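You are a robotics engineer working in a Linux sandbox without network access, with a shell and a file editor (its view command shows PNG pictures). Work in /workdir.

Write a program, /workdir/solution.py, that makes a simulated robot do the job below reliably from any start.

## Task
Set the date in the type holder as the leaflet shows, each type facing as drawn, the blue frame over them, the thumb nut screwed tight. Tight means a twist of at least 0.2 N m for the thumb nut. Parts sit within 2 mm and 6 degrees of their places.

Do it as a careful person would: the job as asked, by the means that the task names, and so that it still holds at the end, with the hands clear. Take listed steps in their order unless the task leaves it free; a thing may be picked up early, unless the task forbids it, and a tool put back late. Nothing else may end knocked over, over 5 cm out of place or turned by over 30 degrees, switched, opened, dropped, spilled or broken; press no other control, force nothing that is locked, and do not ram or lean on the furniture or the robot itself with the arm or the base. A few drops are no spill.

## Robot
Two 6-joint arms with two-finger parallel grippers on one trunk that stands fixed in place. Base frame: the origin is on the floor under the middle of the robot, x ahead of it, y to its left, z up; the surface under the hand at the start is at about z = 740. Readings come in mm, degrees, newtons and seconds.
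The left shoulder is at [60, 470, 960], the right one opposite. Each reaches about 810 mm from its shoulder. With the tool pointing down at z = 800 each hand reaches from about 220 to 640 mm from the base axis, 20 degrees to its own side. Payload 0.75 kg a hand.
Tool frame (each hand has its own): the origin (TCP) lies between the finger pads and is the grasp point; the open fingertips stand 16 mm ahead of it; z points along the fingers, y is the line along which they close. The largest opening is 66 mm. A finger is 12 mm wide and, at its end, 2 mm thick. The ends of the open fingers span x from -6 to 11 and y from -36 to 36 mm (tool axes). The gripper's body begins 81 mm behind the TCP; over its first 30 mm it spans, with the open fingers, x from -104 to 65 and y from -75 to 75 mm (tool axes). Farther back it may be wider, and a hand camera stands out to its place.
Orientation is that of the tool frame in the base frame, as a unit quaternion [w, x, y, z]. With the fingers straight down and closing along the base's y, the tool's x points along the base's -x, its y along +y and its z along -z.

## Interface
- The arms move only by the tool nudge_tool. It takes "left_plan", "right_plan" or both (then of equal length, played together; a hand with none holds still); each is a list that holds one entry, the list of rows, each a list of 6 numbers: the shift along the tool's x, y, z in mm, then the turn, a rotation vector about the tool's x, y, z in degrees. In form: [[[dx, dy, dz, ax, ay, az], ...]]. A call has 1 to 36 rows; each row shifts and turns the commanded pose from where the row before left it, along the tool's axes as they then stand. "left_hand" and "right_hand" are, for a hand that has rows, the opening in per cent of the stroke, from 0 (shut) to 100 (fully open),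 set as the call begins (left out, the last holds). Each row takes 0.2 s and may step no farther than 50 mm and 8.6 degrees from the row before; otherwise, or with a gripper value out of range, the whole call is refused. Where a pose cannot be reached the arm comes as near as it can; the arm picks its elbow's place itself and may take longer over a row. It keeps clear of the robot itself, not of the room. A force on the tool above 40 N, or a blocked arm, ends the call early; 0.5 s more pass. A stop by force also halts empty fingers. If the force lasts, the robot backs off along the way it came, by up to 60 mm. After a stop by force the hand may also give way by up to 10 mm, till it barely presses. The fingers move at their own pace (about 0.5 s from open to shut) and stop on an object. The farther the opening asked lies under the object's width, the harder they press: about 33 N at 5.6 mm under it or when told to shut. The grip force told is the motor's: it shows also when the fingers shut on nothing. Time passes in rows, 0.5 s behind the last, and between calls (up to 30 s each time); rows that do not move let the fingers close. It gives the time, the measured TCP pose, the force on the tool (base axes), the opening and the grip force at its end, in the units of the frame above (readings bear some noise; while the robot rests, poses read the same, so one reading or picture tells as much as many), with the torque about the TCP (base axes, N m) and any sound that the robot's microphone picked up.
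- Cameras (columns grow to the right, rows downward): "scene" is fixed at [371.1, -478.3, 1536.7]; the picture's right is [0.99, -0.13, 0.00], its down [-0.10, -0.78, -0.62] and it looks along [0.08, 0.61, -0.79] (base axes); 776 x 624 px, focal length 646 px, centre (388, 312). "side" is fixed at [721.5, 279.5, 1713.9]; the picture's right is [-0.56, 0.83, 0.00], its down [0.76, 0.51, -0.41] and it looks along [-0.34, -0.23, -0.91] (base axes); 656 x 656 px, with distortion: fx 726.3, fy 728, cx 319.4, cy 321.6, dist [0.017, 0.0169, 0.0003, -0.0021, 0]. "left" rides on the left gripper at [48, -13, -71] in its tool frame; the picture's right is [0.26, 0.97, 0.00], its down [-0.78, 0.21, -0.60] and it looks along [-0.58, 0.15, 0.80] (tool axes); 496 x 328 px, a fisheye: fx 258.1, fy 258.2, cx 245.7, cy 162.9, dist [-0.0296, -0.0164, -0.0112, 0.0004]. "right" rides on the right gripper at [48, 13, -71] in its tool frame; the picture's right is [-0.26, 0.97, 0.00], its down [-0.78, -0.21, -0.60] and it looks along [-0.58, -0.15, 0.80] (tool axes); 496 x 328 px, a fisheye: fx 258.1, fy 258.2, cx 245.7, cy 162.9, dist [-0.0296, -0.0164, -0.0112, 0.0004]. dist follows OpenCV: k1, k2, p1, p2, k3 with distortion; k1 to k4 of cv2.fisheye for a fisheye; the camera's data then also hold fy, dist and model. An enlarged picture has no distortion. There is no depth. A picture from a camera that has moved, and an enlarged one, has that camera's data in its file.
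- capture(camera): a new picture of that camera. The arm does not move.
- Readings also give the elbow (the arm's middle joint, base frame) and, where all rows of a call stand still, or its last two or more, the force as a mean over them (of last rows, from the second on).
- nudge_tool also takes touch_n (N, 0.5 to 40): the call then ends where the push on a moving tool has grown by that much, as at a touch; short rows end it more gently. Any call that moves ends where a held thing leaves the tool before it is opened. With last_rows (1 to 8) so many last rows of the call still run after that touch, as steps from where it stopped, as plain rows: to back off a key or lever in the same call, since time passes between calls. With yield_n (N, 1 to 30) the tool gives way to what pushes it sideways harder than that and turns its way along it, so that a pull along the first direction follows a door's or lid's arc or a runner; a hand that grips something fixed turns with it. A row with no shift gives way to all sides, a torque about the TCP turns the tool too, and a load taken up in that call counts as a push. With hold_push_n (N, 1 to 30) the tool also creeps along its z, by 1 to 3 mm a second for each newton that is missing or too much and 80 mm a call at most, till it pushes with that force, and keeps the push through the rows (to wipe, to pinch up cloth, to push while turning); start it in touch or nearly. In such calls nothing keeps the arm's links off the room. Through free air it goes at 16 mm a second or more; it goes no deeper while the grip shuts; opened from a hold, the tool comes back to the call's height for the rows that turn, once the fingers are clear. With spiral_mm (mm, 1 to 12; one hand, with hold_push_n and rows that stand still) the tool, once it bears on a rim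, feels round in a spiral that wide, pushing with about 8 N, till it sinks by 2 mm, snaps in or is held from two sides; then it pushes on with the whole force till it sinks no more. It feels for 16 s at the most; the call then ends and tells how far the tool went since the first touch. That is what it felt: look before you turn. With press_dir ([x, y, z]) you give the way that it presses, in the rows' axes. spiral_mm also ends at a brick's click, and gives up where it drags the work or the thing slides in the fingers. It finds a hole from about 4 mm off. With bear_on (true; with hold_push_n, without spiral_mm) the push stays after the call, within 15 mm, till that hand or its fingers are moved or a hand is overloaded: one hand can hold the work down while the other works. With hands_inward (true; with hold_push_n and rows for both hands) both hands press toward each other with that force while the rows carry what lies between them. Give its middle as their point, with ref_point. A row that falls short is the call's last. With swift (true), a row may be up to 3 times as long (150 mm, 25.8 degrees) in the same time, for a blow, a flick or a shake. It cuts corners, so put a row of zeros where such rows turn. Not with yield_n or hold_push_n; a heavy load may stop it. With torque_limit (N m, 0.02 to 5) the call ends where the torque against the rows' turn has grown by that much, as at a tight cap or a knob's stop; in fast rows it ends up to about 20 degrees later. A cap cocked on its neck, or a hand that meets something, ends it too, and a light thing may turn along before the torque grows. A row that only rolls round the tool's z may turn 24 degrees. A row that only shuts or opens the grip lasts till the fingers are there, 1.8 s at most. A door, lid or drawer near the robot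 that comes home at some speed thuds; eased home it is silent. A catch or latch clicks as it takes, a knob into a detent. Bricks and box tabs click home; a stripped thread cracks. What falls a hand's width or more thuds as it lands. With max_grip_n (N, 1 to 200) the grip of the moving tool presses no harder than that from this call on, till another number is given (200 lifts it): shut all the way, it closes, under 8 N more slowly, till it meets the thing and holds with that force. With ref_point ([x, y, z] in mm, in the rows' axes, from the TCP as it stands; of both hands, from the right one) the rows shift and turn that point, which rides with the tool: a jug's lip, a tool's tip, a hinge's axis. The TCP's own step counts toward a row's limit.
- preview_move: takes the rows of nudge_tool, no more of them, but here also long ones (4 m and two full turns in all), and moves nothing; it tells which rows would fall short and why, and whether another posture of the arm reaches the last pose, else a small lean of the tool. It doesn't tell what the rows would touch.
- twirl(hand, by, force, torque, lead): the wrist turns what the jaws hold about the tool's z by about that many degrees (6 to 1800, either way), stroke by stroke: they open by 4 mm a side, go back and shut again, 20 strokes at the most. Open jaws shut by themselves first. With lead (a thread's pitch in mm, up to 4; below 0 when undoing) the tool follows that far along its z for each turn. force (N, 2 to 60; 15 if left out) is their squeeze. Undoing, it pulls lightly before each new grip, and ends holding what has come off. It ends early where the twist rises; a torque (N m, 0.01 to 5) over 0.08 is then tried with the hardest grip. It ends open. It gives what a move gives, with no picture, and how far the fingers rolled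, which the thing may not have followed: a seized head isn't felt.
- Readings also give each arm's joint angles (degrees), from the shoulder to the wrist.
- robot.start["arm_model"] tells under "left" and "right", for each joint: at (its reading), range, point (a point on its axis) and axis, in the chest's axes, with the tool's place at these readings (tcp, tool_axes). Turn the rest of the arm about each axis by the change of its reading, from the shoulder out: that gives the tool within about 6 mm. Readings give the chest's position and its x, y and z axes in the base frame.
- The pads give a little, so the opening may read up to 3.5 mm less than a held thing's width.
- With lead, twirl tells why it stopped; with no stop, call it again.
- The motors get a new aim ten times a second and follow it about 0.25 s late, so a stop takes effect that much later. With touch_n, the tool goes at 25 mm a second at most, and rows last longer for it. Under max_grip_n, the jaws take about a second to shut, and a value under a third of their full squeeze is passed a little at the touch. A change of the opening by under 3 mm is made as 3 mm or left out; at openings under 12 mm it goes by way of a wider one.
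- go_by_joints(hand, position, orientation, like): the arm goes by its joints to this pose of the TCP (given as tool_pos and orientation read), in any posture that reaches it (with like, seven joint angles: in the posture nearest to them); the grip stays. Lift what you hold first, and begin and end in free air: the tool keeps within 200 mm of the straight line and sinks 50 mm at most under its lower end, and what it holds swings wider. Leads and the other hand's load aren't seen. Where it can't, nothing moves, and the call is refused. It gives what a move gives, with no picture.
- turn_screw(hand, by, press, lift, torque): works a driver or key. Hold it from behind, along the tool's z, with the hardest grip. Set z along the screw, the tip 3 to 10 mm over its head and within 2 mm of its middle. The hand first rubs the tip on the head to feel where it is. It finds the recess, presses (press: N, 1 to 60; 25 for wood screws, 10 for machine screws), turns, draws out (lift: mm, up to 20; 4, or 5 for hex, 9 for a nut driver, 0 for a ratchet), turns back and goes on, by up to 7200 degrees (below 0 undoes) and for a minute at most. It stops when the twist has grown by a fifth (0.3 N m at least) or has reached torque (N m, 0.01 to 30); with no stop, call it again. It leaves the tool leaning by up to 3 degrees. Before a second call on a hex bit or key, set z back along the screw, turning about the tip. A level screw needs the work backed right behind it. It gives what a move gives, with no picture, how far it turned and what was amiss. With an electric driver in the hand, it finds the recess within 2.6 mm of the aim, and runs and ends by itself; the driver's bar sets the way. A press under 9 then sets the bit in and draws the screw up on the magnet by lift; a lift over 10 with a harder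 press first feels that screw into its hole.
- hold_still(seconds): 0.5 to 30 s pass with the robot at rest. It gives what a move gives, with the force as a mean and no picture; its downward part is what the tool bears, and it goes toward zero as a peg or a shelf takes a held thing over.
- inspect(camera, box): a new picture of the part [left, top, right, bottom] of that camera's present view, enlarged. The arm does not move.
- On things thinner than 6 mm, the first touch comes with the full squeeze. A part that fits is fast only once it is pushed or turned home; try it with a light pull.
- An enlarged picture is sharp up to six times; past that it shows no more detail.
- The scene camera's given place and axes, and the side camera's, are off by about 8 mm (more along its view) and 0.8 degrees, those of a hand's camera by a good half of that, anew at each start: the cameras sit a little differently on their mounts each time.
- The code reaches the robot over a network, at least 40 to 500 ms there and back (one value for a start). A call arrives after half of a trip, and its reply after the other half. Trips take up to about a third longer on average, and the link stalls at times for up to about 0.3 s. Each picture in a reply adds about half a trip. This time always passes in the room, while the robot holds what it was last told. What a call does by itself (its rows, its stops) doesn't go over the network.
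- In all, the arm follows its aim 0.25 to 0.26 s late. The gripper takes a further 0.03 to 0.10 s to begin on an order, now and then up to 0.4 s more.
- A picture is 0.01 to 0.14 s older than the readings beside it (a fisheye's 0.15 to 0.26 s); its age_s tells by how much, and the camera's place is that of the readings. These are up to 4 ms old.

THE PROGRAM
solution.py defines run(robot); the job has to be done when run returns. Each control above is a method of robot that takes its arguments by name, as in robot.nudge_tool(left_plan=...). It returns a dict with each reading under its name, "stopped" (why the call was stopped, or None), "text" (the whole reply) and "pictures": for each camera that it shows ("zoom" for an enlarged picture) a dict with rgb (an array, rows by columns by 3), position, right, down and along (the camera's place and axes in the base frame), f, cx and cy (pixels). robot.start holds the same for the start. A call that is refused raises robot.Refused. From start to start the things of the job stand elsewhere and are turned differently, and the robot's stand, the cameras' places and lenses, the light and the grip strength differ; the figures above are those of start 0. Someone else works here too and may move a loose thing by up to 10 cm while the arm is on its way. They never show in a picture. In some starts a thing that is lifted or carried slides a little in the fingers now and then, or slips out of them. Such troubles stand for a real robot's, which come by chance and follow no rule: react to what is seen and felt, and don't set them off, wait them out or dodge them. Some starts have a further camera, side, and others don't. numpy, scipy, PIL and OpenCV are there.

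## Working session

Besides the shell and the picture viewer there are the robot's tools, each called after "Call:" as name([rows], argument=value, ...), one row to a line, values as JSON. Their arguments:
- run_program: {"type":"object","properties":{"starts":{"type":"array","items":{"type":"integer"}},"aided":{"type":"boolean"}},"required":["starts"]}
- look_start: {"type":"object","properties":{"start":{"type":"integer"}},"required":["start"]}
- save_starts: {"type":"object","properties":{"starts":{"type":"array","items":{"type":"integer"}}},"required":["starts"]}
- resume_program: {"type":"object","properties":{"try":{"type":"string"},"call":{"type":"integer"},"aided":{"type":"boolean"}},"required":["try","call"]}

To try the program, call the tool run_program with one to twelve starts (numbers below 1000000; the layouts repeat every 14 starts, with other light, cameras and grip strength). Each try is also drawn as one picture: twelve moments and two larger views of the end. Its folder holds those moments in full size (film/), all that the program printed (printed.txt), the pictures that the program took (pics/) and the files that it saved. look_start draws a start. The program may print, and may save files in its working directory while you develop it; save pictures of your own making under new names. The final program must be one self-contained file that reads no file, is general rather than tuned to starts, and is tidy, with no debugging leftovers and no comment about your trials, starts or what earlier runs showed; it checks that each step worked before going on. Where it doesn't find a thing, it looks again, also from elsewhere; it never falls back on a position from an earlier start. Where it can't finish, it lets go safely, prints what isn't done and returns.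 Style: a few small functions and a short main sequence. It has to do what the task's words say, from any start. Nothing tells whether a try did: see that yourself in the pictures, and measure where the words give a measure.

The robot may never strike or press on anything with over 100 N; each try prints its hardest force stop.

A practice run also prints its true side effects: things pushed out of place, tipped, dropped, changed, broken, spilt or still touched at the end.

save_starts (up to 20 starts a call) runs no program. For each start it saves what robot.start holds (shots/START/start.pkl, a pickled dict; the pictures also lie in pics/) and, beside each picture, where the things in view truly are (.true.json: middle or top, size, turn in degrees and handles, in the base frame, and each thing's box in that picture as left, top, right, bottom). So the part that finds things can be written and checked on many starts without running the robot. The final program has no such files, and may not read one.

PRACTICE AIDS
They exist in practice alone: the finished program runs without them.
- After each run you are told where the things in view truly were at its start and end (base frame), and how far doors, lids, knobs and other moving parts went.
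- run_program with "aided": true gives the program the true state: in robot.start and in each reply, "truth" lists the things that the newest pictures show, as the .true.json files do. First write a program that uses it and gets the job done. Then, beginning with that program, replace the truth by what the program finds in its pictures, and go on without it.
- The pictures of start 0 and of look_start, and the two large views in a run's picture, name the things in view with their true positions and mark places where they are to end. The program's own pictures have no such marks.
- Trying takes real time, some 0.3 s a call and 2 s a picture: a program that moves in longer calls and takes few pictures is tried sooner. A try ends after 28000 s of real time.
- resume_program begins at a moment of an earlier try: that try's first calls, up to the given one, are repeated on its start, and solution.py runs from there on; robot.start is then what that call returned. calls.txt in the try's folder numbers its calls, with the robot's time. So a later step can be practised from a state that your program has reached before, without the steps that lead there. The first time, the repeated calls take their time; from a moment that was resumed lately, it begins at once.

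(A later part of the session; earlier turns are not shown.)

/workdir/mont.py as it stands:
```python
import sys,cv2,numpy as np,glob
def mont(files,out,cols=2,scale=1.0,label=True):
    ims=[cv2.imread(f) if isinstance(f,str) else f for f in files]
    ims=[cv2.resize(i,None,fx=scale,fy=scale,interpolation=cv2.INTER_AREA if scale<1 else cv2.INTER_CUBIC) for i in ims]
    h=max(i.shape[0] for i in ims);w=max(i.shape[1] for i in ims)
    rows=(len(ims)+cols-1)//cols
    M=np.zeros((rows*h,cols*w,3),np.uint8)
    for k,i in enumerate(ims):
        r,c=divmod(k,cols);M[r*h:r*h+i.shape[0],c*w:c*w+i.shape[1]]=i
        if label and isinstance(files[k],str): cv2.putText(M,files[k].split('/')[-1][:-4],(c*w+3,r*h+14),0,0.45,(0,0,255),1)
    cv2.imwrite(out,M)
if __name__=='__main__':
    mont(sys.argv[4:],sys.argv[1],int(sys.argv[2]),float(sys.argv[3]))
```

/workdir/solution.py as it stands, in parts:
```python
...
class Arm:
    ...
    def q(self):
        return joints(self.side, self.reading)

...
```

```bash
cd /workdir; python3 - <<'EOF'
from PIL import Image, ImageDraw
import glob
W=Image.new('RGB',(4*430,3*346))
for k,s in enumerate(range(200,212)):
    f=sorted(glob.glob(f'runs/063_start{s}/film/*.png'))[-1]
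    im=Image.open(f).convert('RGB').resize((430,346));ImageDraw.Draw(im).text((4,4),str(s),fill='red');W.paste(im,(k%4*430,k//4*346))
W.save('v/ends.png')
EOF
ls runs/063_start201/pics | tail -12; ls runs/063_start204/pics | tail -8
```

```text
586_zoom.json
586_zoom.png
596_zoom.json
596_zoom.png
608_zoom.json
608_zoom.png
620_zoom.json
620_zoom.png
627_zoom.json
627_zoom.png
636_zoom.json
636_zoom.png
619_zoom.json
619_zoom.png
630_zoom.json
630_zoom.png
639_zoom.json
639_zoom.png
648_zoom.json
648_zoom.png
```

View /workdir/v/ends.png

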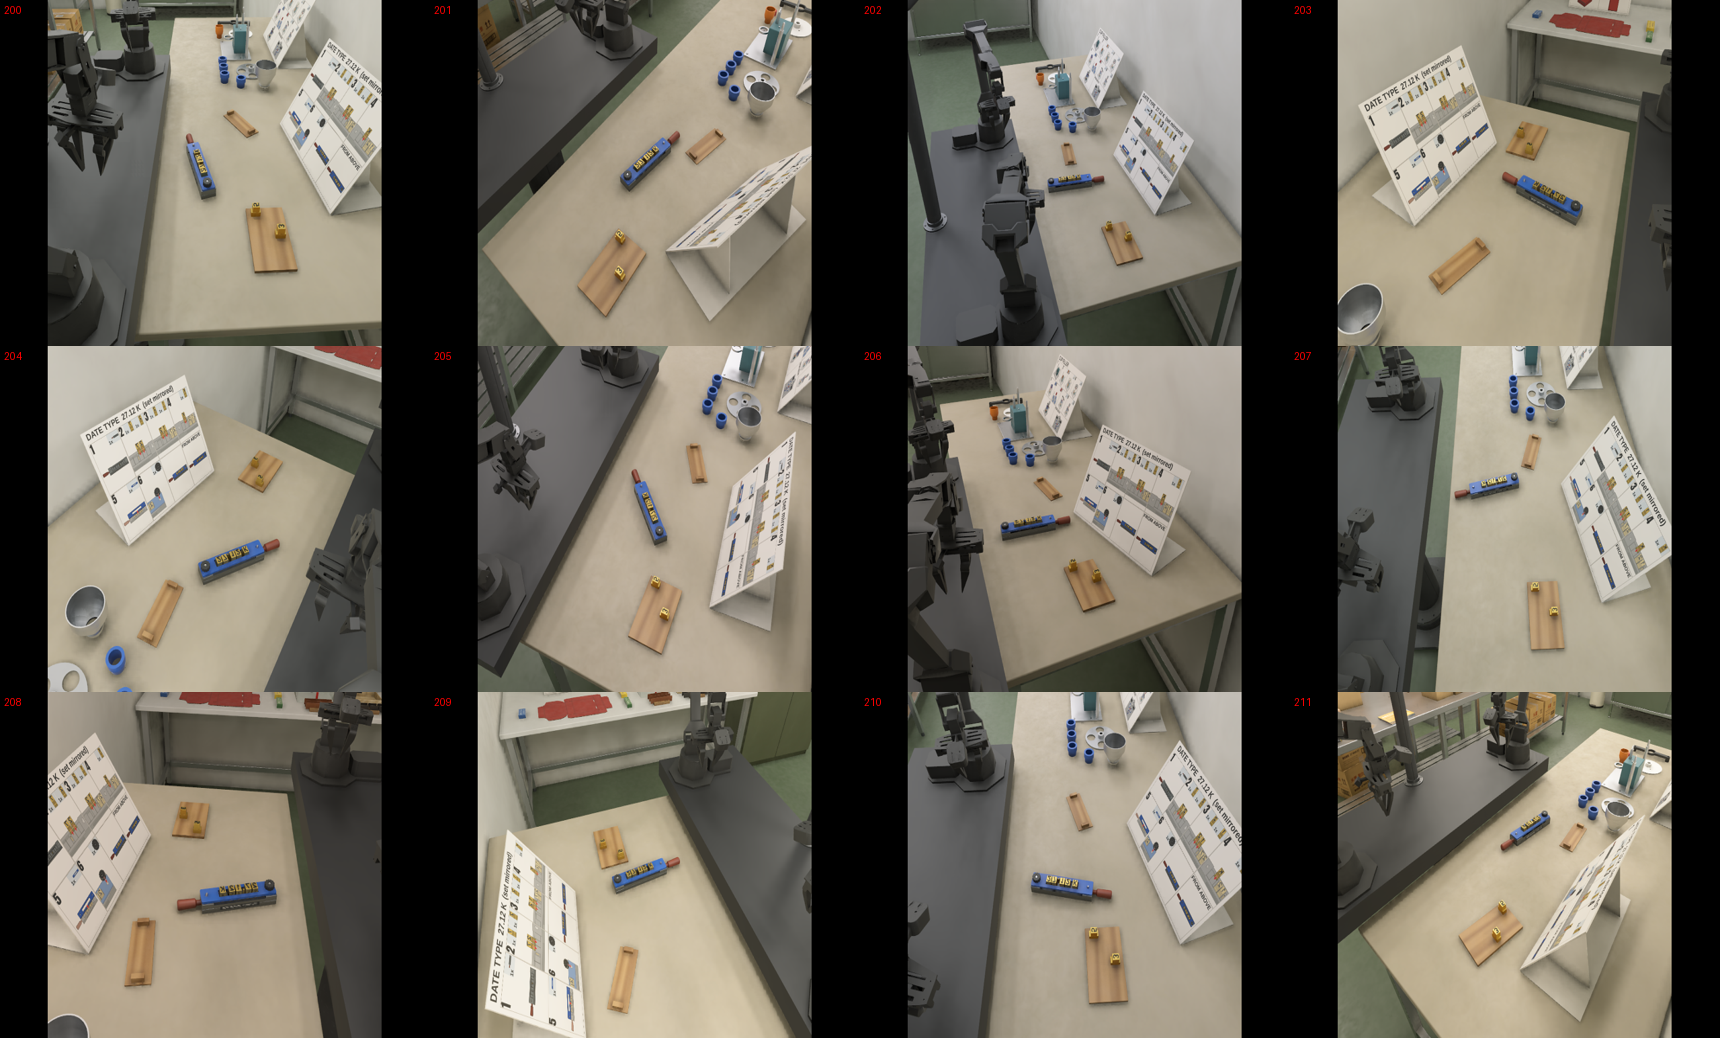

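```bash
cd /workdir; for s in 201 204; do ls runs/063_start$s/pics/*.png | tail -42 | xargs -n1 basename | tr '\n' ' '; echo; python3 mont.py v/n$s.png 9 0.27 $(ls runs/063_start$s/pics/*.png | tail -45); done; python3 -c "
from PIL import Image;print(Image.open('/workdir/v/n201.png').size)"
```

```text
454_zoom.png 459_scene.png 460_zoom.png 461_zoom.png 462_zoom.png 463_zoom.png 464_zoom.png 465_zoom.png 466_zoom.png 469_zoom.png 471_scene.png 474_left.png 475_zoom.png 477_scene.png 480_zoom.png 482_zoom.png 486_zoom.png 491_zoom.png 502_scene.png 503_zoom.png 504_zoom.png 505_zoom.png 508_left.png 509_zoom.png 510_zoom.png 514_zoom.png 516_zoom.png 520_zoom.png 526_zoom.png 529_zoom.png 534_zoom.png 551_zoom.png 553_zoom.png 555_zoom.png 565_zoom.png 577_zoom.png 586_zoom.png 596_zoom.png 608_zoom.png 620_zoom.png 627_zoom.png 636_zoom.png 
466_zoom.png 470_zoom.png 472_zoom.png 477_scene.png 478_zoom.png 479_zoom.png 480_zoom.png 481_zoom.png 482_zoom.png 483_zoom.png 484_zoom.png 487_zoom.png 489_scene.png 492_left.png 493_zoom.png 495_scene.png 498_zoom.png 500_zoom.png 504_zoom.png 511_zoom.png 520_scene.png 521_zoom.png 522_zoom.png 525_left.png 526_zoom.png 530_zoom.png 532_zoom.png 537_zoom.png 543_zoom.png 547_zoom.png 552_zoom.png 564_zoom.png 567_zoom.png 569_zoom.png 582_zoom.png 592_zoom.png 603_zoom.png 610_zoom.png 619_zoom.png 630_zoom.png 639_zoom.png 648_zoom.png 
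(1890, 840)
```

View /workdir/v/n201.png

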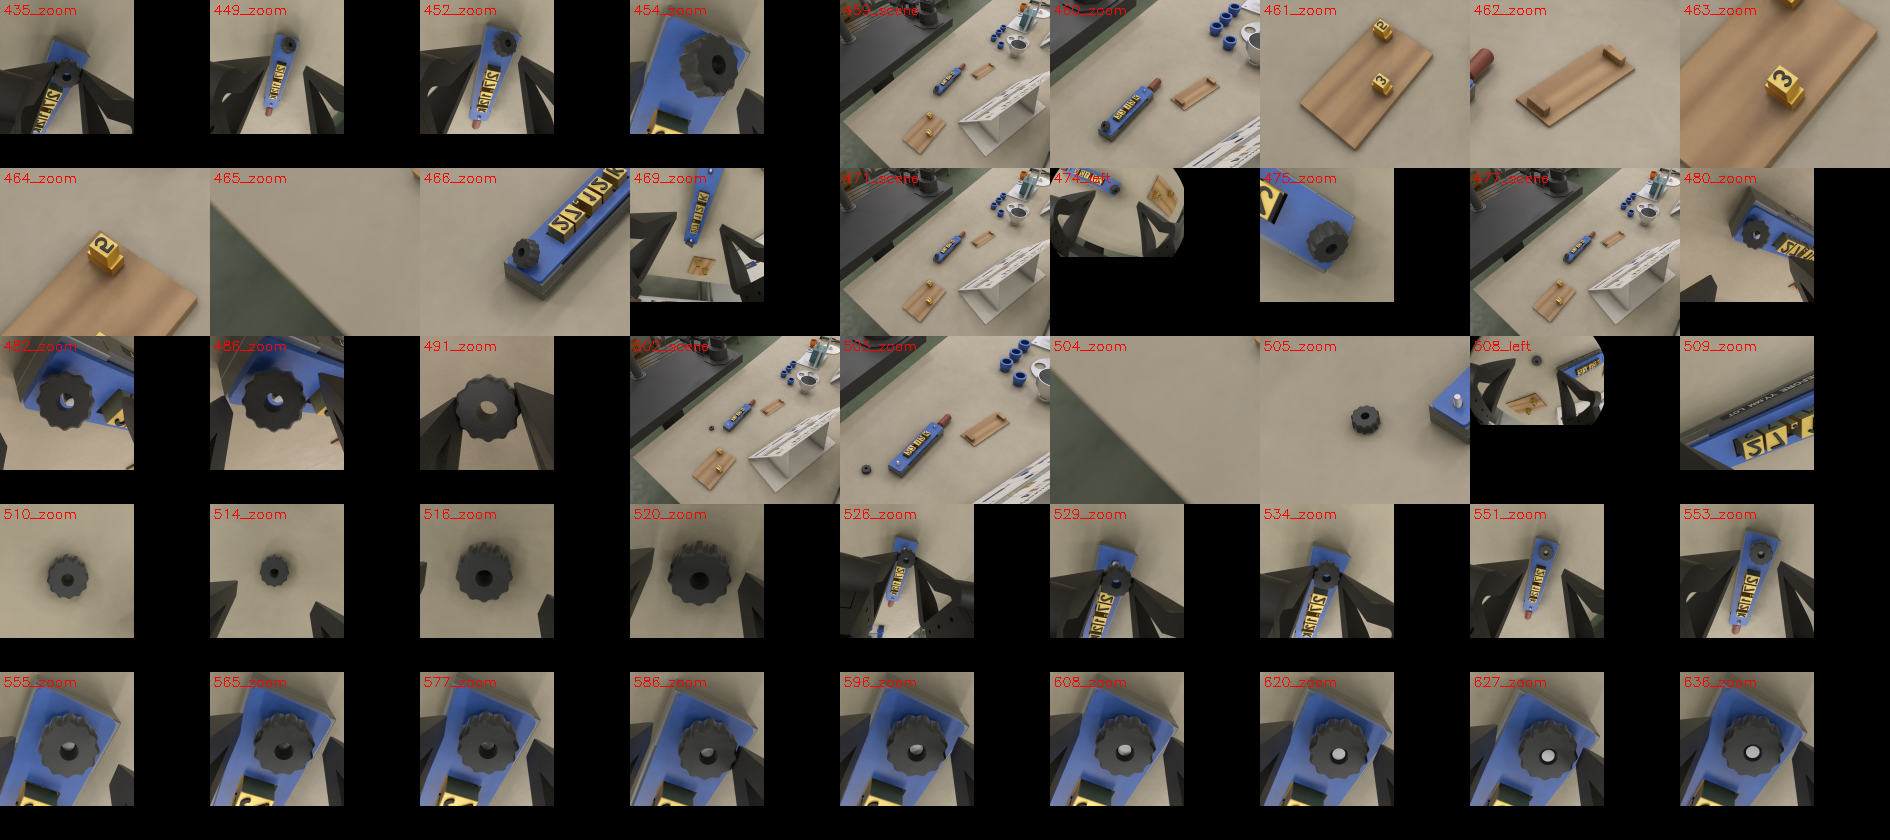

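View /workdir/v/n204.png

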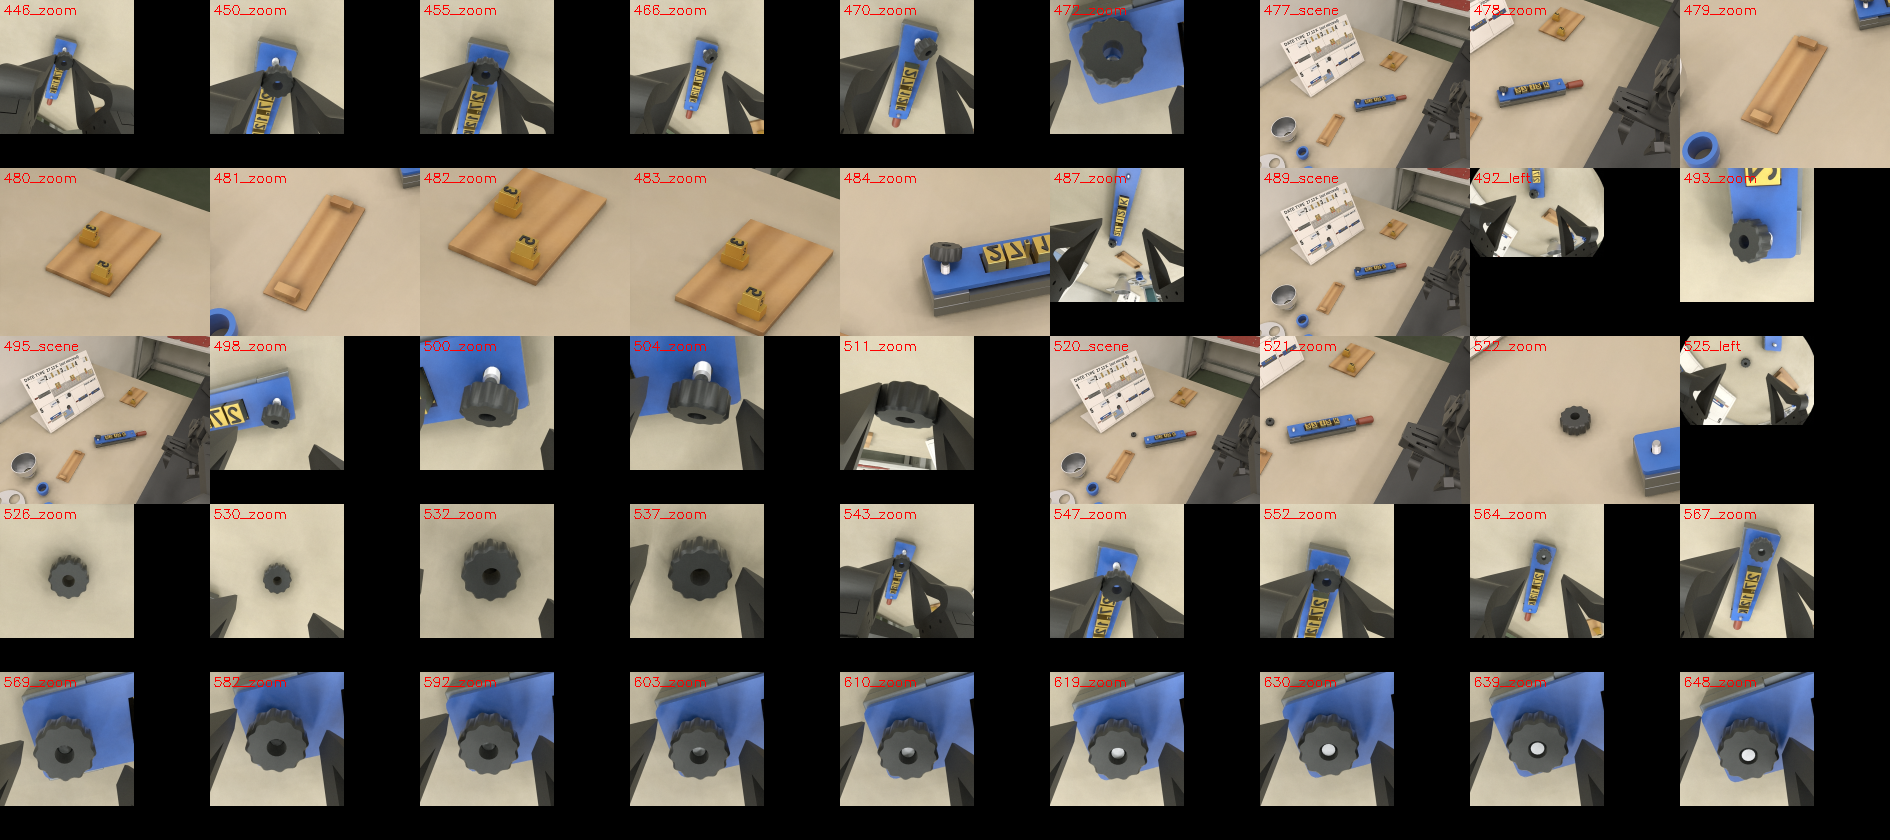

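```bash
cd /workdir; for r in 054 055 056 057 058 059 060 062; do echo -n "$r: "; ls -d runs/${r}_* | wc -l | tr '\n' ' '; grep -l "not on the stud" runs/${r}_*/printed.txt 2>/dev/null | tr '\n' ' '; echo; done; cat runs/063_start201/calls.txt | awk '{print $1,$2,$4}' | sed -n '408,430p;505,525p' | tr '\n' ';'; echo; cat runs/063_start204/calls.txt | awk '{print $1,$2,$4}' | sed -n '428,446p;522,540p' | tr '\n' ';'; echo; for d in runs/060_* runs/062_*; do echo $d; grep -A14 "MOVE 6 fit" $d/log.txt | grep "press\|hover 8" | cut -c1-150;  grep -m1 stroke $d/log.txt | cut -c1-120; done
```

```text
054: 1 
055: 1 
056: 1 
057: 8 
058: 1 
059: 1 
060: 12 
062: 5 
408 701.0 nudge_tool;409 701.0 inspect;410 706.6 nudge_tool;411 707.3 nudge_tool;412 707.4 inspect;413 709.8 nudge_tool;414 709.8 inspect;415 710.7 go_by_joints;416 711.8 nudge_tool;417 719.7 nudge_tool;418 721.1 nudge_tool;419 721.1 capture;420 721.8 inspect;421 726.0 inspect;422 726.7 inspect;423 727.3 inspect;424 727.7 inspect;425 728.1 inspect;426 729.3 inspect;427 731.8 nudge_tool;428 736.6 nudge_tool;429 736.7 inspect;430 746.8 nudge_tool;505 894.0 nudge_tool;506 902.4 nudge_tool;507 907.7 nudge_tool;508 907.8 inspect;509 913.5 nudge_tool;510 913.6 inspect;511 916.1 nudge_tool;512 916.1 inspect;513 917.4 nudge_tool;514 918.1 nudge_tool;515 918.9 nudge_tool;516 920.7 nudge_tool;517 931.6 nudge_tool;518 933.2 nudge_tool;519 934.0 go_by_joints;520 941.7 nudge_tool;521 943.1 nudge_tool;522 943.1 inspect;523 944.6 nudge_tool;524 945.3 nudge_tool;525 946.1 nudge_tool;
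428 768.8 inspect;429 776.9 nudge_tool;430 777.0 inspect;431 777.9 go_by_joints;432 779.1 nudge_tool;433 787.1 nudge_tool;434 789.3 nudge_tool;435 789.4 capture;436 790.2 inspect;437 794.5 inspect;438 795.7 inspect;439 796.4 inspect;440 797.2 inspect;441 797.7 inspect;442 798.3 inspect;443 801.8 nudge_tool;444 808.5 nudge_tool;445 808.6 inspect;446 820.8 nudge_tool;522 964.5 nudge_tool;523 964.6 inspect;524 972.7 nudge_tool;525 972.8 inspect;526 974.1 nudge_tool;527 975.0 nudge_tool;528 975.8 nudge_tool;529 976.5 nudge_tool;530 977.3 nudge_tool;531 979.2 nudge_tool;532 987.0 nudge_tool;533 988.8 nudge_tool;534 989.7 go_by_joints;535 997.5 nudge_tool;536 998.4 nudge_tool;537 998.5 inspect;538 999.6 nudge_tool;539 1000.5 nudge_tool;540 1001.3 nudge_tool;
runs/060_start162
[403] hover 8 [ 0.  -0.   0.4 -0.   0.1 -0.1]
[404] press 2.54 [-0.8  0.2  2.5  0.1  0.1 -0.2]
[422] stroke 7.38 False 25.70 135.65 [469.9 197.8 797.8] [-3.8, 1.4, 1.4]
runs/060_start163
[459] hover 8 [ 0.  -0.4  1.7 -0.1 -0.1 -0.2]
[461] press 1.83 [ 1.5 -0.3  1.8 -0.4 -0.4  0.1]
[462] press 0.63 [ 1.4 -0.6  0.6 -0.4 -0.3  0.1]
[483] stroke 7.82 False 25.10 146.00 [458.3 -52.1 798.2] [-0.4, -3.3, 4.0]
runs/060_start164
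runs/060_start165
[458] hover 8 [ 1.2 -1.5  0.2 -0.3 -0.1  0.1]
[460] press 2.92 [-0.9  0.6  2.9  0.2  0.3 -0.3]
[482] stroke 7.97 False 25.10 132.42 [506.8  85.6 798.6] [2.2, -0.5, 0.5]
runs/060_start166
[442] hover 8 [-0.8 -0.7 -1.  -0.1 -0.  -0.1]
[445] press -0.17 [-0.1 -0.8 -0.2  0.1 -0.2  0. ]
[465] stroke 7.32 False 25.10 137.23 [307.2  57.5 795.8] [2.2, -2.2, 0.2]
runs/060_start167
[762] hover 8 [-1.5 -0.  -1.5  0.1  0.2  0.3]
[765] press 3.26 [ 0.7 -0.8  3.3 -0.2 -0.2 -0.2]
[766] press -0.03 [-0.1  1.3 -0.   0.2 -0.  -0. ]
[783] stroke 7.12 False 24.80 153.02 [ 518.6 -105.   795.4] [0.7, 0.7, 3.7]
runs/060_start168
[397] hover 8 [-0.4  0.1 -1.   0.5  0.   0. ]
[398] press 0.52 [ 0.7 -0.7  0.5  0.  -0.   0. ]
[415] stroke 7.74 False 27.00 156.22 [289.1  68.7 799.7] [-1.5, 1.1, 4.2]
runs/060_start169
[425] hover 8 [-0.7  0.1 -0.4  0.3  0.2 -0.6]
[429] press 0.52 [-0.4  0.4  0.5  0.3  0.2 -0. ]
[446] stroke 9.98 False 26.90 153.18 [369.8 288.7 798.7] [-0.9, 2.2, -0.3]
runs/060_start170
[409] hover 8 [-0.6  0.  -1.  -0.  -0.1  0.4]
[410] press 0.27 [-0.2 -0.4  0.3  0.1 -0.  -0.1]
[427] stroke 7.99 False 25.10 147.72 [528.1 139.7 796.5] [2.0, -3.3, 6.5]
runs/060_start171
runs/060_start172
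[497] hover 8 [ 0.1  0.5  0.8  0.4 -0.3 -0.1]
[498] press 0.26 [ 0.1  0.5  0.3  0.3 -0.1 -0. ]
[519] stroke 7.60 False 25.20 140.14 [357.6 -84.7 793.5] [4.2, 5.7, 0.8]
runs/060_start173
[481] hover 8 [-0.5 -1.8 -0.2  0.   0.3  0.2]
[485] press 4.28 [-0.5  0.2  4.3 -0.1  0.4  0. ]
[486] press 2.08 [-1.3 -0.2  2.1 -0.2  0.4  0. ]
[509] stroke 6.01 False 25.00 137.26 [467.9  70.8 797.3] [0.9, -2.3, 0.3]
runs/062_start104
[473] hover 8 [-0.9  0.6 -0.2  0.  -0.2 -1. ]
[479] press 1.34 [-0.6  0.2  1.3  0.1 -0.1  0.2]
[498] stroke 8.34 False 26.90 153.69 [294.8 149.8 796. ] [-4.5, 5.1, 3.4]
runs/062_start122
[479] hover 8 [ 0.6 -0.4  0.1 -0.  -0.   0.5]
[484] press -0.02 [ 0.4  0.  -0.  -0.1 -0.2  0.5]
[504] stroke 7.80 False 26.80 151.81 [296.9 168.7 796.3] [-0.9, 0.6, 0.6]
runs/062_start164
[399] hover 8 [ 0.2  0.7 -0.4 -0.2 -0.6 -1. ]
[400] press 0.06 [ 0.1 -0.2  0.1 -0.2 -0.3  0.1]
[418] stroke 8.21 False 26.70 155.93 [298.  168.4 797.7] [-0.6, 0.4, 2.4]
runs/062_start171
[450] hover 8 [ 0.   0.6  0.6 -0.  -0.3  0.4]
[451] press 1.28 [ 0.8 -0.2  1.3 -0.1  0.  -0. ]
[467] stroke 7.72 False 25.00 129.23 [391.3 275.1 795.3] [-4.0, -1.3, 3.9]
runs/062_start5
[395] hover 8 [ 0.3 -0.1  1.7 -0.3 -0.   0.1]
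[398] press 3.71 [ 0.5  1.4  3.7  0.3 -0.2  0.1]
[399] press 3.32 [ 0.3  1.9  3.3  0.7 -0.3 -0.3]
[423] stroke 5.96 False 26.90 143.15 [464.7  70.5 797.6] [2.8, -4.2, -0.2]
```

Call:
run_program(starts=[212,213,214,215,216,217,218,219,220,221,222,223])

```text
start 212: the program ran to its end; ended at 1071 s after 559 calls; force stops 0; side effects: none; picture: runs/064_start212/film.png
truly, at the start (base frame, mm): type holder middle [425.0, 73.0, 761.0], turned 32.0 degrees; figure one type middle [602.0, 17.0, 755.0], turned -12.0 degrees; letter kay type middle [410.0, -174.0, 755.0], turned -169.0 degrees; figure two type middle [674.0, -309.0, 755.0], turned 83.0 degrees; figure seven type middle [515.0, -122.0, 755.0], turned 102.0 degrees; figure two type middle [318.0, -144.0, 755.0], turned -2.0 degrees; blue clamp frame middle [605.0, 285.0, 758.0], turned -91.0 degrees; thumb nut middle [467.0, 247.0, 746.0], turned -150.0 degrees; figure five type middle [476.0, -176.0, 763.0], turned -90.0 degrees; frame rest middle [605.0, 285.0, 748.0], turned -91.0 degrees; type board middle [505.0, -245.0, 744.0], turned -90.0 degrees; figure three type middle [534.0, -245.0, 763.0], turned -90.0 degrees; blue dosing cup middle [515.0, 520.0, 758.0], turned -90.0 degrees; steel hopper middle [625.0, 500.0, 786.0], turned -90.0 degrees; blue dosing cup middle [440.0, 565.0, 758.0], turned -90.0 degrees
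truly, at the end (base frame, mm): type holder middle [422.0, 77.0, 761.0], turned 36.0 degrees; figure one type middle [447.0, 96.0, 767.0], turned 36.0 degrees; letter kay type middle [412.0, 70.0, 767.0], turned 36.0 degrees; figure two type middle [484.0, 122.0, 767.0], turned 36.0 degrees; figure seven type middle [469.0, 111.0, 767.0], turned 37.0 degrees; figure two type middle [432.0, 85.0, 767.0], turned 37.0 degrees; blue clamp frame middle [449.0, 96.0, 768.0], turned -144.0 degrees; thumb nut middle [519.0, 148.0, 776.0], turned -162.0 degrees; figure five type middle [476.0, -176.0, 763.0], turned -90.0 degrees
Setback: a type is not the one expected.
The date is set, the frame is on and the nut is tight.

start 213: the program ran to its end; ended at 1109 s after 593 calls; force stops 0; side effects: none; picture: runs/064_start213/film.png
truly, at the start (base frame, mm): type holder middle [338.0, 169.0, 761.0], turned 61.0 degrees; figure one type middle [621.0, -396.0, 755.0], turned -112.0 degrees; letter kay type middle [419.0, -416.0, 755.0], turned -76.0 degrees; figure two type middle [392.0, -262.0, 755.0], turned -138.0 degrees; figure seven type middle [554.0, -157.0, 755.0], turned -73.0 degrees; figure two type middle [455.0, -370.0, 763.0], turned -28.0 degrees; blue clamp frame middle [576.0, 237.0, 758.0], turned -100.0 degrees; thumb nut middle [508.0, -12.0, 746.0], turned 127.0 degrees; figure five type middle [456.0, -220.0, 763.0], turned -84.0 degrees; frame rest middle [576.0, 237.0, 748.0], turned -100.0 degrees; figure three type middle [521.0, -282.0, 763.0], turned -84.0 degrees; type board middle [493.0, -285.0, 744.0], turned -84.0 degrees; blue dosing cup middle [515.0, 470.0, 758.0], turned -90.0 degrees; blue dosing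 cup middle [440.0, 515.0, 758.0], turned -90.0 degrees; steel hopper middle [625.0, 450.0, 786.0], turned -90.0 degrees
truly, at the end (base frame, mm): type holder middle [331.0, 174.0, 761.0], turned 68.0 degrees; figure one type middle [343.0, 203.0, 767.0], turned 68.0 degrees; letter kay type middle [326.0, 163.0, 767.0], turned 68.0 degrees; figure two type middle [360.0, 245.0, 767.0], turned 68.0 degrees; figure seven type middle [353.0, 228.0, 767.0], turned 68.0 degrees; figure two type middle [336.0, 186.0, 767.0], turned 68.0 degrees; blue clamp frame middle [344.0, 204.0, 768.0], turned 68.0 degrees; thumb nut middle [377.0, 285.0, 776.0], turned 129.0 degrees; figure five type middle [456.0, -220.0, 763.0], turned -84.0 degrees; type board middle [493.0, -285.0, 744.0], turned -84.0 degrees
Setback: the left arm was stopped: stopped in row 36 (left hand): the held thing left the tool; the commanded pose is now the measured one.
The date is set, the frame is on and the nut is tight.

start 214: the program ran to its end; ended at 1000 s after 523 calls; force stops 0; side effects: none; picture: runs/064_start214/film.png
truly, at the start (base frame, mm): type holder middle [314.0, 31.0, 761.0], turned -69.0 degrees; figure one type middle [392.0, -282.0, 755.0], turned -47.0 degrees; letter kay type middle [316.0, -251.0, 755.0], turned 9.0 degrees; figure two type middle [476.0, -405.0, 755.0], turned -103.0 degrees; figure seven type middle [553.0, 25.0, 755.0], turned 87.0 degrees; figure two type middle [417.0, -102.0, 755.0], turned -111.0 degrees; blue clamp frame middle [482.0, 244.0, 758.0], turned -59.0 degrees; thumb nut middle [604.0, 89.0, 746.0], turned 115.0 degrees; frame rest middle [482.0, 244.0, 748.0], turned -59.0 degrees; figure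 five type middle [476.0, -176.0, 763.0], turned -90.0 degrees; type board middle [505.0, -245.0, 744.0], turned -90.0 degrees; figure three type middle [534.0, -245.0, 763.0], turned -90.0 degrees; blue dosing cup middle [515.0, 520.0, 758.0], turned -90.0 degrees
truly, at the end (base frame, mm): type holder middle [308.0, 26.0, 761.0], turned -75.0 degrees; figure one type middle [317.0, -3.0, 767.0], turned -75.0 degrees; letter kay type middle [305.0, 38.0, 767.0], turned -75.0 degrees; figure two type middle [329.0, -48.0, 767.0], turned -75.0 degrees; figure seven type middle [324.0, -30.0, 767.0], turned -75.0 degrees; figure two type middle [312.0, 14.0, 767.0], turned -75.0 degrees; blue clamp frame middle [318.0, -4.0, 768.0], turned -75.0 degrees; thumb nut middle [340.0, -90.0, 776.0], turned -93.0 degrees
Setback: the hand did not come to rest over the holder.
The date is set, the frame is on and the nut is tight.

start 215: the program ran to its end; ended at 1357 s after 693 calls; force stops 0; side effects: none; picture: runs/064_start215/film.png
truly, at the start (base frame, mm): type holder middle [485.0, 164.0, 761.0], turned -90.0 degrees; figure one type middle [610.0, 65.0, 755.0], turned 34.0 degrees; letter kay type middle [458.0, -165.0, 755.0], turned -150.0 degrees; figure two type middle [345.0, -30.0, 755.0], turned -138.0 degrees; figure seven type middle [562.0, 134.0, 755.0], turned 158.0 degrees; figure two type middle [647.0, -184.0, 755.0], turned 3.0 degrees; blue clamp frame middle [582.0, 358.0, 758.0], turned -104.0 degrees; thumb nut middle [382.0, 151.0, 746.0], turned 63.0 degrees; frame rest middle [582.0, 358.0, 748.0], turned -104.0 degrees; figure five type middle [526.0, -76.0, 763.0], turned -90.0 degrees; type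 board middle [555.0, -145.0, 744.0], turned -90.0 degrees; figure three type middle [584.0, -145.0, 763.0], turned -90.0 degrees
truly, at the end (base frame, mm): type holder middle [455.0, 188.0, 761.0], turned -98.0 degrees; figure one type middle [451.0, 157.0, 767.0], turned -98.0 degrees; letter kay type middle [457.0, 200.0, 767.0], turned -98.0 degrees; figure two type middle [444.0, 112.0, 767.0], turned -98.0 degrees; figure seven type middle [447.0, 130.0, 767.0], turned -98.0 degrees; figure two type middle [453.0, 176.0, 767.0], turned -98.0 degrees; blue clamp frame middle [451.0, 155.0, 768.0], turned -98.0 degrees; thumb nut middle [438.0, 69.0, 776.0], turned 128.0 degrees
Setback: the nut is not on the stud.
The date is set, the frame is on and the nut is tight.

start 216: the program ran to its end; ended at 1001 s after 436 calls; force stops 0; side effects: none; picture: runs/064_start216/film.png
truly, at the start (base frame, mm): type holder middle [418.0, 153.0, 761.0], turned -178.0 degrees; figure one type middle [438.0, 33.0, 755.0], turned -66.0 degrees; letter kay type middle [297.0, -36.0, 755.0], turned -87.0 degrees; figure two type middle [616.0, -165.0, 755.0], turned -132.0 degrees; figure seven type middle [336.0, -131.0, 755.0], turned -86.0 degrees; figure two type middle [553.0, 19.0, 755.0], turned 106.0 degrees; blue clamp frame middle [440.0, 383.0, 758.0], turned -96.0 degrees; thumb nut middle [512.0, 88.0, 746.0], turned 104.0 degrees; frame rest middle [440.0, 383.0, 748.0], turned -96.0 degrees; figure five type middle [476.0, -126.0, 763.0], turned -90.0 degrees; blue dosing cup middle [515.0, 570.0, 758.0], turned -90.0 degrees; blue dosing cup middle [440.0, 615.0, 758.0], turned -90.0 degrees; steel hopper middle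 [625.0, 550.0, 786.0], turned -90.0 degrees; type board middle [505.0, -195.0, 744.0], turned -90.0 degrees; figure three type middle [534.0, -195.0, 763.0], turned -90.0 degrees
truly, at the end (base frame, mm): type holder middle [417.0, 162.0, 761.0], turned 175.0 degrees; figure one type middle [386.0, 165.0, 767.0], turned 175.0 degrees; letter kay type middle [429.0, 161.0, 767.0], turned 175.0 degrees; figure two type middle [341.0, 169.0, 767.0], turned 175.0 degrees; figure seven type middle [359.0, 167.0, 767.0], turned 175.0 degrees; figure two type middle [404.0, 163.0, 767.0], turned 175.0 degrees; blue clamp frame middle [385.0, 165.0, 768.0], turned -5.0 degrees; thumb nut middle [297.0, 173.0, 776.0], turned -87.0 degrees; frame rest middle [440.0, 383.0, 748.0], turned -96.0 degrees
The date is set, the frame is on and the nut is tight.

start 217: the program ran to its end; ended at 1019 s after 508 calls; force stops 0; side effects: none; picture: runs/064_start217/film.png
truly, at the start (base frame, mm): type holder middle [437.0, -65.0, 761.0], turned 173.0 degrees; figure one type middle [616.0, -64.0, 755.0], turned -126.0 degrees; letter kay type middle [720.0, -342.0, 755.0], turned -102.0 degrees; figure two type middle [417.0, -210.0, 755.0], turned 50.0 degrees; figure seven type middle [542.0, 8.0, 755.0], turned -83.0 degrees; figure two type middle [336.0, -244.0, 755.0], turned 110.0 degrees; blue clamp frame middle [567.0, 224.0, 758.0], turned -115.0 degrees; thumb nut middle [335.0, 135.0, 746.0], turned -64.0 degrees; figure five type middle [526.0, -226.0, 763.0], turned -90.0 degrees; type board middle [555.0, -295.0, 744.0], turned -90.0 degrees; figure three type middle [584.0, -295.0, 763.0], turned -90.0 degrees; frame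 rest middle [567.0, 224.0, 748.0], turned -115.0 degrees
truly, at the end (base frame, mm): type holder middle [418.0, -77.0, 761.0], turned 143.0 degrees; figure one type middle [393.0, -58.0, 767.0], turned 143.0 degrees; letter kay type middle [427.0, -84.0, 767.0], turned 143.0 degrees; figure two type middle [357.0, -31.0, 767.0], turned 143.0 degrees; figure seven type middle [371.0, -42.0, 767.0], turned 143.0 degrees; figure two type middle [408.0, -69.0, 767.0], turned 143.0 degrees; blue clamp frame middle [392.0, -58.0, 768.0], turned 143.0 degrees; thumb nut middle [322.0, -4.0, 776.0], turned -169.0 degrees
The date is set, the frame is on and the nut is tight.

start 218: the program ran to its end; ended at 1349 s after 703 calls; force stops 0; side effects: none; picture: runs/064_start218/film.png
truly, at the start (base frame, mm): type holder middle [396.0, 105.0, 761.0], turned 49.0 degrees; figure one type middle [381.0, -76.0, 755.0], turned -99.0 degrees; letter kay type middle [594.0, -41.0, 755.0], turned 102.0 degrees; figure two type middle [306.0, -313.0, 755.0], turned 60.0 degrees; figure seven type middle [626.0, -163.0, 755.0], turned 73.0 degrees; figure two type middle [332.0, -100.0, 755.0], turned 51.0 degrees; blue clamp frame middle [504.0, 365.0, 758.0], turned -79.0 degrees; thumb nut middle [598.0, 171.0, 746.0], turned -5.0 degrees; figure five type middle [476.0, -176.0, 763.0], turned -90.0 degrees; type board middle [505.0, -245.0, 744.0], turned -90.0 degrees; figure three type middle [534.0, -245.0, 763.0], turned -90.0 degrees; frame rest middle [504.0, 365.0, 748.0], turned -79.0 degrees; blue dosing cup middle [515.0, 520.0, 758.0], turned -90.0 degrees; blue dosing cup middle [440.0, 565.0, 758.0], turned -90.0 degrees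; steel hopper middle [625.0, 500.0, 786.0], turned -90.0 degrees
truly, at the end (base frame, mm): type holder middle [387.0, 111.0, 761.0], turned 57.0 degrees; figure one type middle [404.0, 138.0, 767.0], turned 56.0 degrees; letter kay type middle [381.0, 101.0, 767.0], turned 56.0 degrees; figure two type middle [429.0, 176.0, 767.0], turned 56.0 degrees; figure seven type middle [419.0, 160.0, 767.0], turned 56.0 degrees; figure two type middle [394.0, 122.0, 767.0], turned 56.0 degrees; blue clamp frame middle [405.0, 138.0, 768.0], turned -123.0 degrees; thumb nut middle [453.0, 212.0, 776.0], turned -25.0 degrees; figure five type middle [476.0, -176.0, 763.0], turned -90.0 degrees
Setback: the left arm was stopped: stopped in row 1 (left hand): the held thing left the tool; the commanded pose is now the measured one.
Setback: the left arm was stopped: stopped in row 7 (left hand): the held thing left the tool; the commanded pose is now the measured one.
The date is set, the frame is on and the nut is tight.

start 219: the program ran to its end; ended at 1296 s after 550 calls; force stops 0; side effects: none; picture: runs/064_start219/film.png
truly, at the start (base frame, mm): type holder middle [364.0, 33.0, 761.0], turned -38.0 degrees; figure one type middle [378.0, -284.0, 755.0], turned -28.0 degrees; letter kay type middle [380.0, -160.0, 755.0], turned 104.0 degrees; figure two type middle [556.0, -165.0, 748.0], turned 50.0 degrees; figure seven type middle [690.0, -238.0, 755.0], turned 144.0 degrees; figure two type middle [575.0, -102.0, 755.0], turned 98.0 degrees; blue clamp frame middle [476.0, 260.0, 758.0], turned -62.0 degrees; thumb nut middle [566.0, 74.0, 746.0], turned 131.0 degrees; figure five type middle [488.0, -207.0, 763.0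], turned -91.0 degrees; type board middle [516.0, -276.0, 744.0], turned -91.0 degrees; frame rest middle [476.0, 260.0, 748.0], turned -62.0 degrees; figure three type middle [545.0, -276.0, 763.0], turned -91.0 degrees
truly, at the end (base frame, mm): type holder middle [358.0, 23.0, 761.0], turned -46.0 degrees; figure one type middle [380.0, 0.0, 767.0], turned -47.0 degrees; letter kay type middle [350.0, 32.0, 767.0], turned -46.0 degrees; figure two type middle [367.0, 14.0, 767.0], turned -46.0 degrees; figure seven type middle [398.0, -19.0, 767.0], turned -46.0 degrees; figure two type middle [411.0, -32.0, 767.0], turned -47.0 degrees; blue clamp frame middle [381.0, -1.0, 768.0], turned 133.0 degrees; thumb nut middle [441.0, -64.0, 776.0], turned -150.0 degrees
The date is set, the frame is on and the nut is tight.

start 220: the program ran to its end; ended at 945 s after 441 calls; force stops 0; side effects: none; picture: runs/064_start220/film.png
truly, at the start (base frame, mm): type holder middle [418.0, 161.0, 761.0], turned -179.0 degrees; figure one type middle [410.0, -216.0, 755.0], turned -26.0 degrees; letter kay type middle [611.0, -264.0, 755.0], turned 32.0 degrees; figure two type middle [391.0, 65.0, 755.0], turned 106.0 degrees; figure seven type middle [474.0, -290.0, 755.0], turned -112.0 degrees; figure two type middle [289.0, -66.0, 755.0], turned -143.0 degrees; blue clamp frame middle [536.0, 398.0, 758.0], turned -77.0 degrees; thumb nut middle [440.0, 47.0, 746.0], turned -106.0 degrees; figure five type middle [476.0, -76.0, 763.0], turned -90.0 degrees; type board middle [505.0, -145.0, 744.0], turned -90.0 degrees; figure three type middle [534.0, -145.0, 763.0], turned -90.0 degrees; frame rest middle [536.0, 398.0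, 748.0], turned -77.0 degrees
truly, at the end (base frame, mm): type holder middle [419.0, 173.0, 761.0], turned 172.0 degrees; figure one type middle [388.0, 177.0, 767.0], turned 173.0 degrees; letter kay type middle [431.0, 171.0, 767.0], turned 172.0 degrees; figure two type middle [343.0, 183.0, 767.0], turned 172.0 degrees; figure seven type middle [360.0, 181.0, 767.0], turned 172.0 degrees; figure two type middle [406.0, 174.0, 767.0], turned 172.0 degrees; blue clamp frame middle [386.0, 177.0, 768.0], turned -8.0 degrees; thumb nut middle [299.0, 189.0, 776.0], turned 67.0 degrees
The date is set, the frame is on and the nut is tight.

start 221: the program ran to its end; ended at 1053 s after 542 calls; force stops 0; side effects: none; picture: runs/064_start221/film.png
truly, at the start (base frame, mm): type holder middle [560.0, 44.0, 761.0], turned -13.0 degrees; figure one type middle [614.0, -46.0, 755.0], turned 31.0 degrees; letter kay type middle [435.0, -98.0, 755.0], turned -99.0 degrees; figure two type middle [473.0, -401.0, 755.0], turned 85.0 degrees; figure seven type middle [415.0, -235.0, 755.0], turned 119.0 degrees; figure two type middle [762.0, -324.0, 755.0], turned 146.0 degrees; blue clamp frame middle [609.0, 291.0, 758.0], turned -108.0 degrees; thumb nut middle [414.0, 241.0, 746.0], turned 116.0 degrees; frame rest middle [609.0, 291.0, 748.0], turned -108.0 degrees; figure five type middle [576.0, -226.0, 763.0], turned -90.0 degrees; blue dosing cup middle [540.0, 515.0, 758.0], turned -90.0 degrees; blue dosing cup middle [615.0, 470.0, 758.0], turned -90.0 degrees; type board middle [605.0, -295.0, 744.0], turned -90.0 degrees; steel hopper middle [725.0, 450.0, 786.0], turned -90.0 degrees; figure three type middle [634.0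, -295.0, 763.0], turned -90.0 degrees; blue dosing cup middle [540.0, 590.0, 758.0], turned -90.0 degrees
truly, at the end (base frame, mm): type holder middle [427.0, 151.0, 761.0], turned 4.0 degrees; figure one type middle [458.0, 154.0, 767.0], turned 5.0 degrees; letter kay type middle [415.0, 150.0, 767.0], turned 5.0 degrees; figure two type middle [504.0, 157.0, 767.0], turned 4.0 degrees; figure seven type middle [485.0, 156.0, 767.0], turned 5.0 degrees; figure two type middle [440.0, 152.0, 767.0], turned 5.0 degrees; blue clamp frame middle [460.0, 154.0, 768.0], turned -176.0 degrees; thumb nut middle [547.0, 160.0, 776.0], turned 39.0 degrees
The date is set, the frame is on and the nut is tight.

start 222: the program ran to its end; ended at 1190 s after 567 calls; force stops 0; side effects: none; picture: runs/064_start222/film.png
truly, at the start (base frame, mm): type holder middle [415.0, 31.0, 761.0], turned -158.0 degrees; figure one type middle [493.0, -136.0, 755.0], turned -7.0 degrees; letter kay type middle [396.0, -214.0, 755.0], turned -149.0 degrees; figure two type middle [664.0, -353.0, 755.0], turned 86.0 degrees; figure seven type middle [329.0, -255.0, 755.0], turned -103.0 degrees; figure two type middle [615.0, 28.0, 755.0], turned -117.0 degrees; blue clamp frame middle [611.0, 197.0, 758.0], turned -81.0 degrees; thumb nut middle [480.0, 219.0, 746.0], turned 110.0 degrees; figure five type middle [526.0, -226.0, 763.0], turned -90.0 degrees; type board middle [555.0, -295.0, 744.0], turned -90.0 degrees; figure three type middle [584.0, -295.0, 763.0], turned -90.0 degrees; frame rest middle [611.0, 197.0, 748.0], turned -81.0 degrees
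truly, at the end (base frame, mm): type holder middle [413.0, 39.0, 761.0], turned -165.0 degrees; figure one type middle [383.0, 30.0, 767.0], turned -165.0 degrees; letter kay type middle [425.0, 42.0, 767.0], turned -165.0 degrees; figure two type middle [339.0, 19.0, 767.0], turned -165.0 degrees; figure seven type middle [356.0, 23.0, 767.0], turned -165.0 degrees; figure two type middle [400.0, 35.0, 767.0], turned -164.0 degrees; blue clamp frame middle [382.0, 30.0, 768.0], turned -165.0 degrees; thumb nut middle [297.0, 7.0, 776.0], turned -122.0 degrees
Setback: the left arm was stopped: stopped in row 14 (left hand): the held thing left the tool; the commanded pose is now the measured one.
Setback: the right arm was stopped: stopped in row 7 (right hand): the held thing left the tool; the commanded pose is now the measured one.
The date is set, the frame is on and the nut is tight.

start 223: the program ran to its end; ended at 987 s after 530 calls; force stops 0; side effects: none; picture: runs/064_start223/film.png
truly, at the start (base frame, mm): type holder middle [441.0, -80.0, 761.0], turned 7.0 degrees; figure one type middle [487.0, -427.0, 755.0], turned -7.0 degrees; letter kay type middle [290.0, -452.0, 755.0], turned 126.0 degrees; figure two type middle [378.0, -166.0, 755.0], turned 11.0 degrees; figure seven type middle [620.0, -132.0, 755.0], turned -26.0 degrees; figure two type middle [462.0, -160.0, 755.0], turned -139.0 degrees; blue clamp frame middle [568.0, 164.0, 758.0], turned -118.0 degrees; thumb nut middle [448.0, 263.0, 746.0], turned -135.0 degrees; figure five type middle [476.0, -226.0, 763.0], turned -90.0 degrees; figure three type middle [534.0, -295.0, 763.0], turned -90.0 degrees; type board middle [505.0, -295.0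, 744.0], turned -90.0 degrees; frame rest middle [568.0, 164.0, 748.0], turned -118.0 degrees
truly, at the end (base frame, mm): type holder middle [397.0, -132.0, 761.0], turned -3.0 degrees; figure one type middle [429.0, -133.0, 767.0], turned -3.0 degrees; letter kay type middle [385.0, -131.0, 767.0], turned -4.0 degrees; figure two type middle [411.0, -132.0, 767.0], turned -3.0 degrees; figure seven type middle [456.0, -135.0, 767.0], turned -4.0 degrees; figure two type middle [475.0, -136.0, 767.0], turned -3.0 degrees; blue clamp frame middle [430.0, -133.0, 768.0], turned 177.0 degrees; thumb nut middle [518.0, -139.0, 776.0], turned 10.0 degrees; figure five type middle [476.0, -226.0, 763.0], turned -90.0 degrees
The date is set, the frame is on and the nut is tight.
```

```bash
cd /workdir; python3 - <<'EOF'
import numpy as np
E={212:[(422,77,36),(484,122,36),(469,111,37),(447,96,36),(432,85,37),(412,70,36),(449,96,-144),(519,148)],
213:[(331,174,68),(360,245,68),(353,228,68),(343,203,68),(336,186,68),(326,163,68),(344,204,68),(377,285)],
214:[(308,26,-75),(329,-48,-75),(324,-30,-75),(317,-3,-75),(312,14,-75),(305,38,-75),(318,-4,-75),(340,-90)],
215:[(455,188,-98),(444,112,-98),(447,130,-98),(451,157,-98),(453,176,-98),(457,200,-98),(451,155,-98),(438,69)],
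216:[(417,162,175),(341,169,175),(359,167,175),(386,165,175),(404,163,175),(429,161,175),(385,165,-5),(297,173)],
217:[(418,-77,143),(357,-31,143),(371,-42,143),(393,-58,143),(408,-69,143),(427,-84,143),(392,-58,143),(322,-4)],
218:[(387,111,57),(429,176,56),(419,160,56),(404,138,56),(394,122,56),(381,101,56),(405,138,-123),(453,212)],
219:[(358,23,-46),(411,-32,-47),(398,-19,-46),(380,0,-47),(367,14,-46),(350,32,-46),(381,-1,133),(441,-64)],
220:[(419,173,172),(343,183,172),(360,181,172),(388,177,173),(406,174,172),(431,171,172),(386,177,-8),(299,189)],
221:[(427,151,4),(504,157,4),(485,156,5),(458,154,5),(440,152,5),(415,150,5),(460,154,-176),(547,160)],
222:[(413,39,-165),(339,19,-165),(356,23,-165),(383,30,-165),(400,35,-164),(425,42,-165),(382,30,-165),(297,7)],
223:[(397,-132,-3),(475,-136,-3),(456,-135,-4),(429,-133,-3),(411,-132,-3),(385,-131,-4),(430,-133,177),(518,-139)]}
X=np.array([44.5,26,-1.05,-19.6,-44.6,0,88])+32.5
for s,(h,*p) in E.items():
    a=np.radians(h[2]);u=np.array([np.cos(a),np.sin(a)])
    d=[np.hypot(*(np.array(q[:2])-h[:2]-u*x)) for q,x in zip(p,X)]
    print(s,np.round(d,1),[ (q[2]-h[2]+180)%360-180 for q in p[:5]],(p[5][2]-h[2]+90)%180-90)
from PIL import Image, ImageDraw
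import glob
W=Image.new('RGB',(4*430,3*346))
for k,s in enumerate(range(212,224)):
    f=sorted(glob.glob(f'runs/064_start{s}/pics/*zoom.png'))[-1]
    g=sorted(glob.glob(f'runs/064_start{s}/film/*.png'))[-1]
    im=Image.open(g).convert('RGB').resize((430,346));im.paste(Image.open(f).convert('RGB').resize((110,110)),(320,236));ImageDraw.Draw(im).text((4,4),str(s),fill='red');W.paste(im,(k%4*430,k//4*346))
W.save('v/ends2.png')
EOF
cmp solution.py runs/064_start223/solution.py && cmp solution.py runs/063_start200/solution.py && echo same; grep -n "open(\|imwrite\|note(\|truth\|import " solution.py; python3 -m pyflakes solution.py 2>&1 | head
```

```text
212 [0.4 0.5 0.7 0.6 0.2 0.7 0.5] [0, 1, 0, 1, 0] 0
213 [0.4 0.3 0.3 0.2 0.5 0.8 1.1] [0, 0, 0, 0, 0] 0
214 [1.1 1.  1.6 0.8 0.3 2.1 0.9] [0, 0, 0, 0, 0] 0
215 [0.4 0.2 0.4 0.8 0.3 1.  0.4] [0, 0, 0, 0, 0] 0
216 [0.8 0.3 0.4 0.2 0.1 0.4 0.5] [0, 0, 0, 0, 0] 0
217 [0.6 0.3 0.1 0.4 0.7 0.6 0.5] [0, 0, 0, 0, 0] 0
218 [0.4 0.2 0.6 0.2 0.6 0.4 0.4] [-1, -1, -1, -1, -1] 0
219 [0.6 0.6 0.4 0.3 0.5 0.8 0.8] [-1, 0, -1, 0, 0] -1
220 [0.8 1.1 0.4 0.8 0.3 1.  1. ] [0, 0, 1, 0, 0] 0
221 [0.7 1.  0.9 0.2 0.2 0.9 0.6] [0, 1, 1, 1, 1] 0
222 [0.4 1.  0.9 0.9 0.3 0.7 0.9] [0, 0, 0, 1, 0] 0
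223 [1.1 0.6 0.9 1.3 0.4 0.9 1. ] [0, -1, 0, 0, -1] 0
same
7:import collections
8:import contextlib
9:import functools
10:import itertools
11:from typing import NamedTuple
13:import cv2
14:import numpy as np
15:from scipy.spatial import ConvexHull
16:from scipy.spatial.transform import Rotation
python3.13: No module named pyflakes
```

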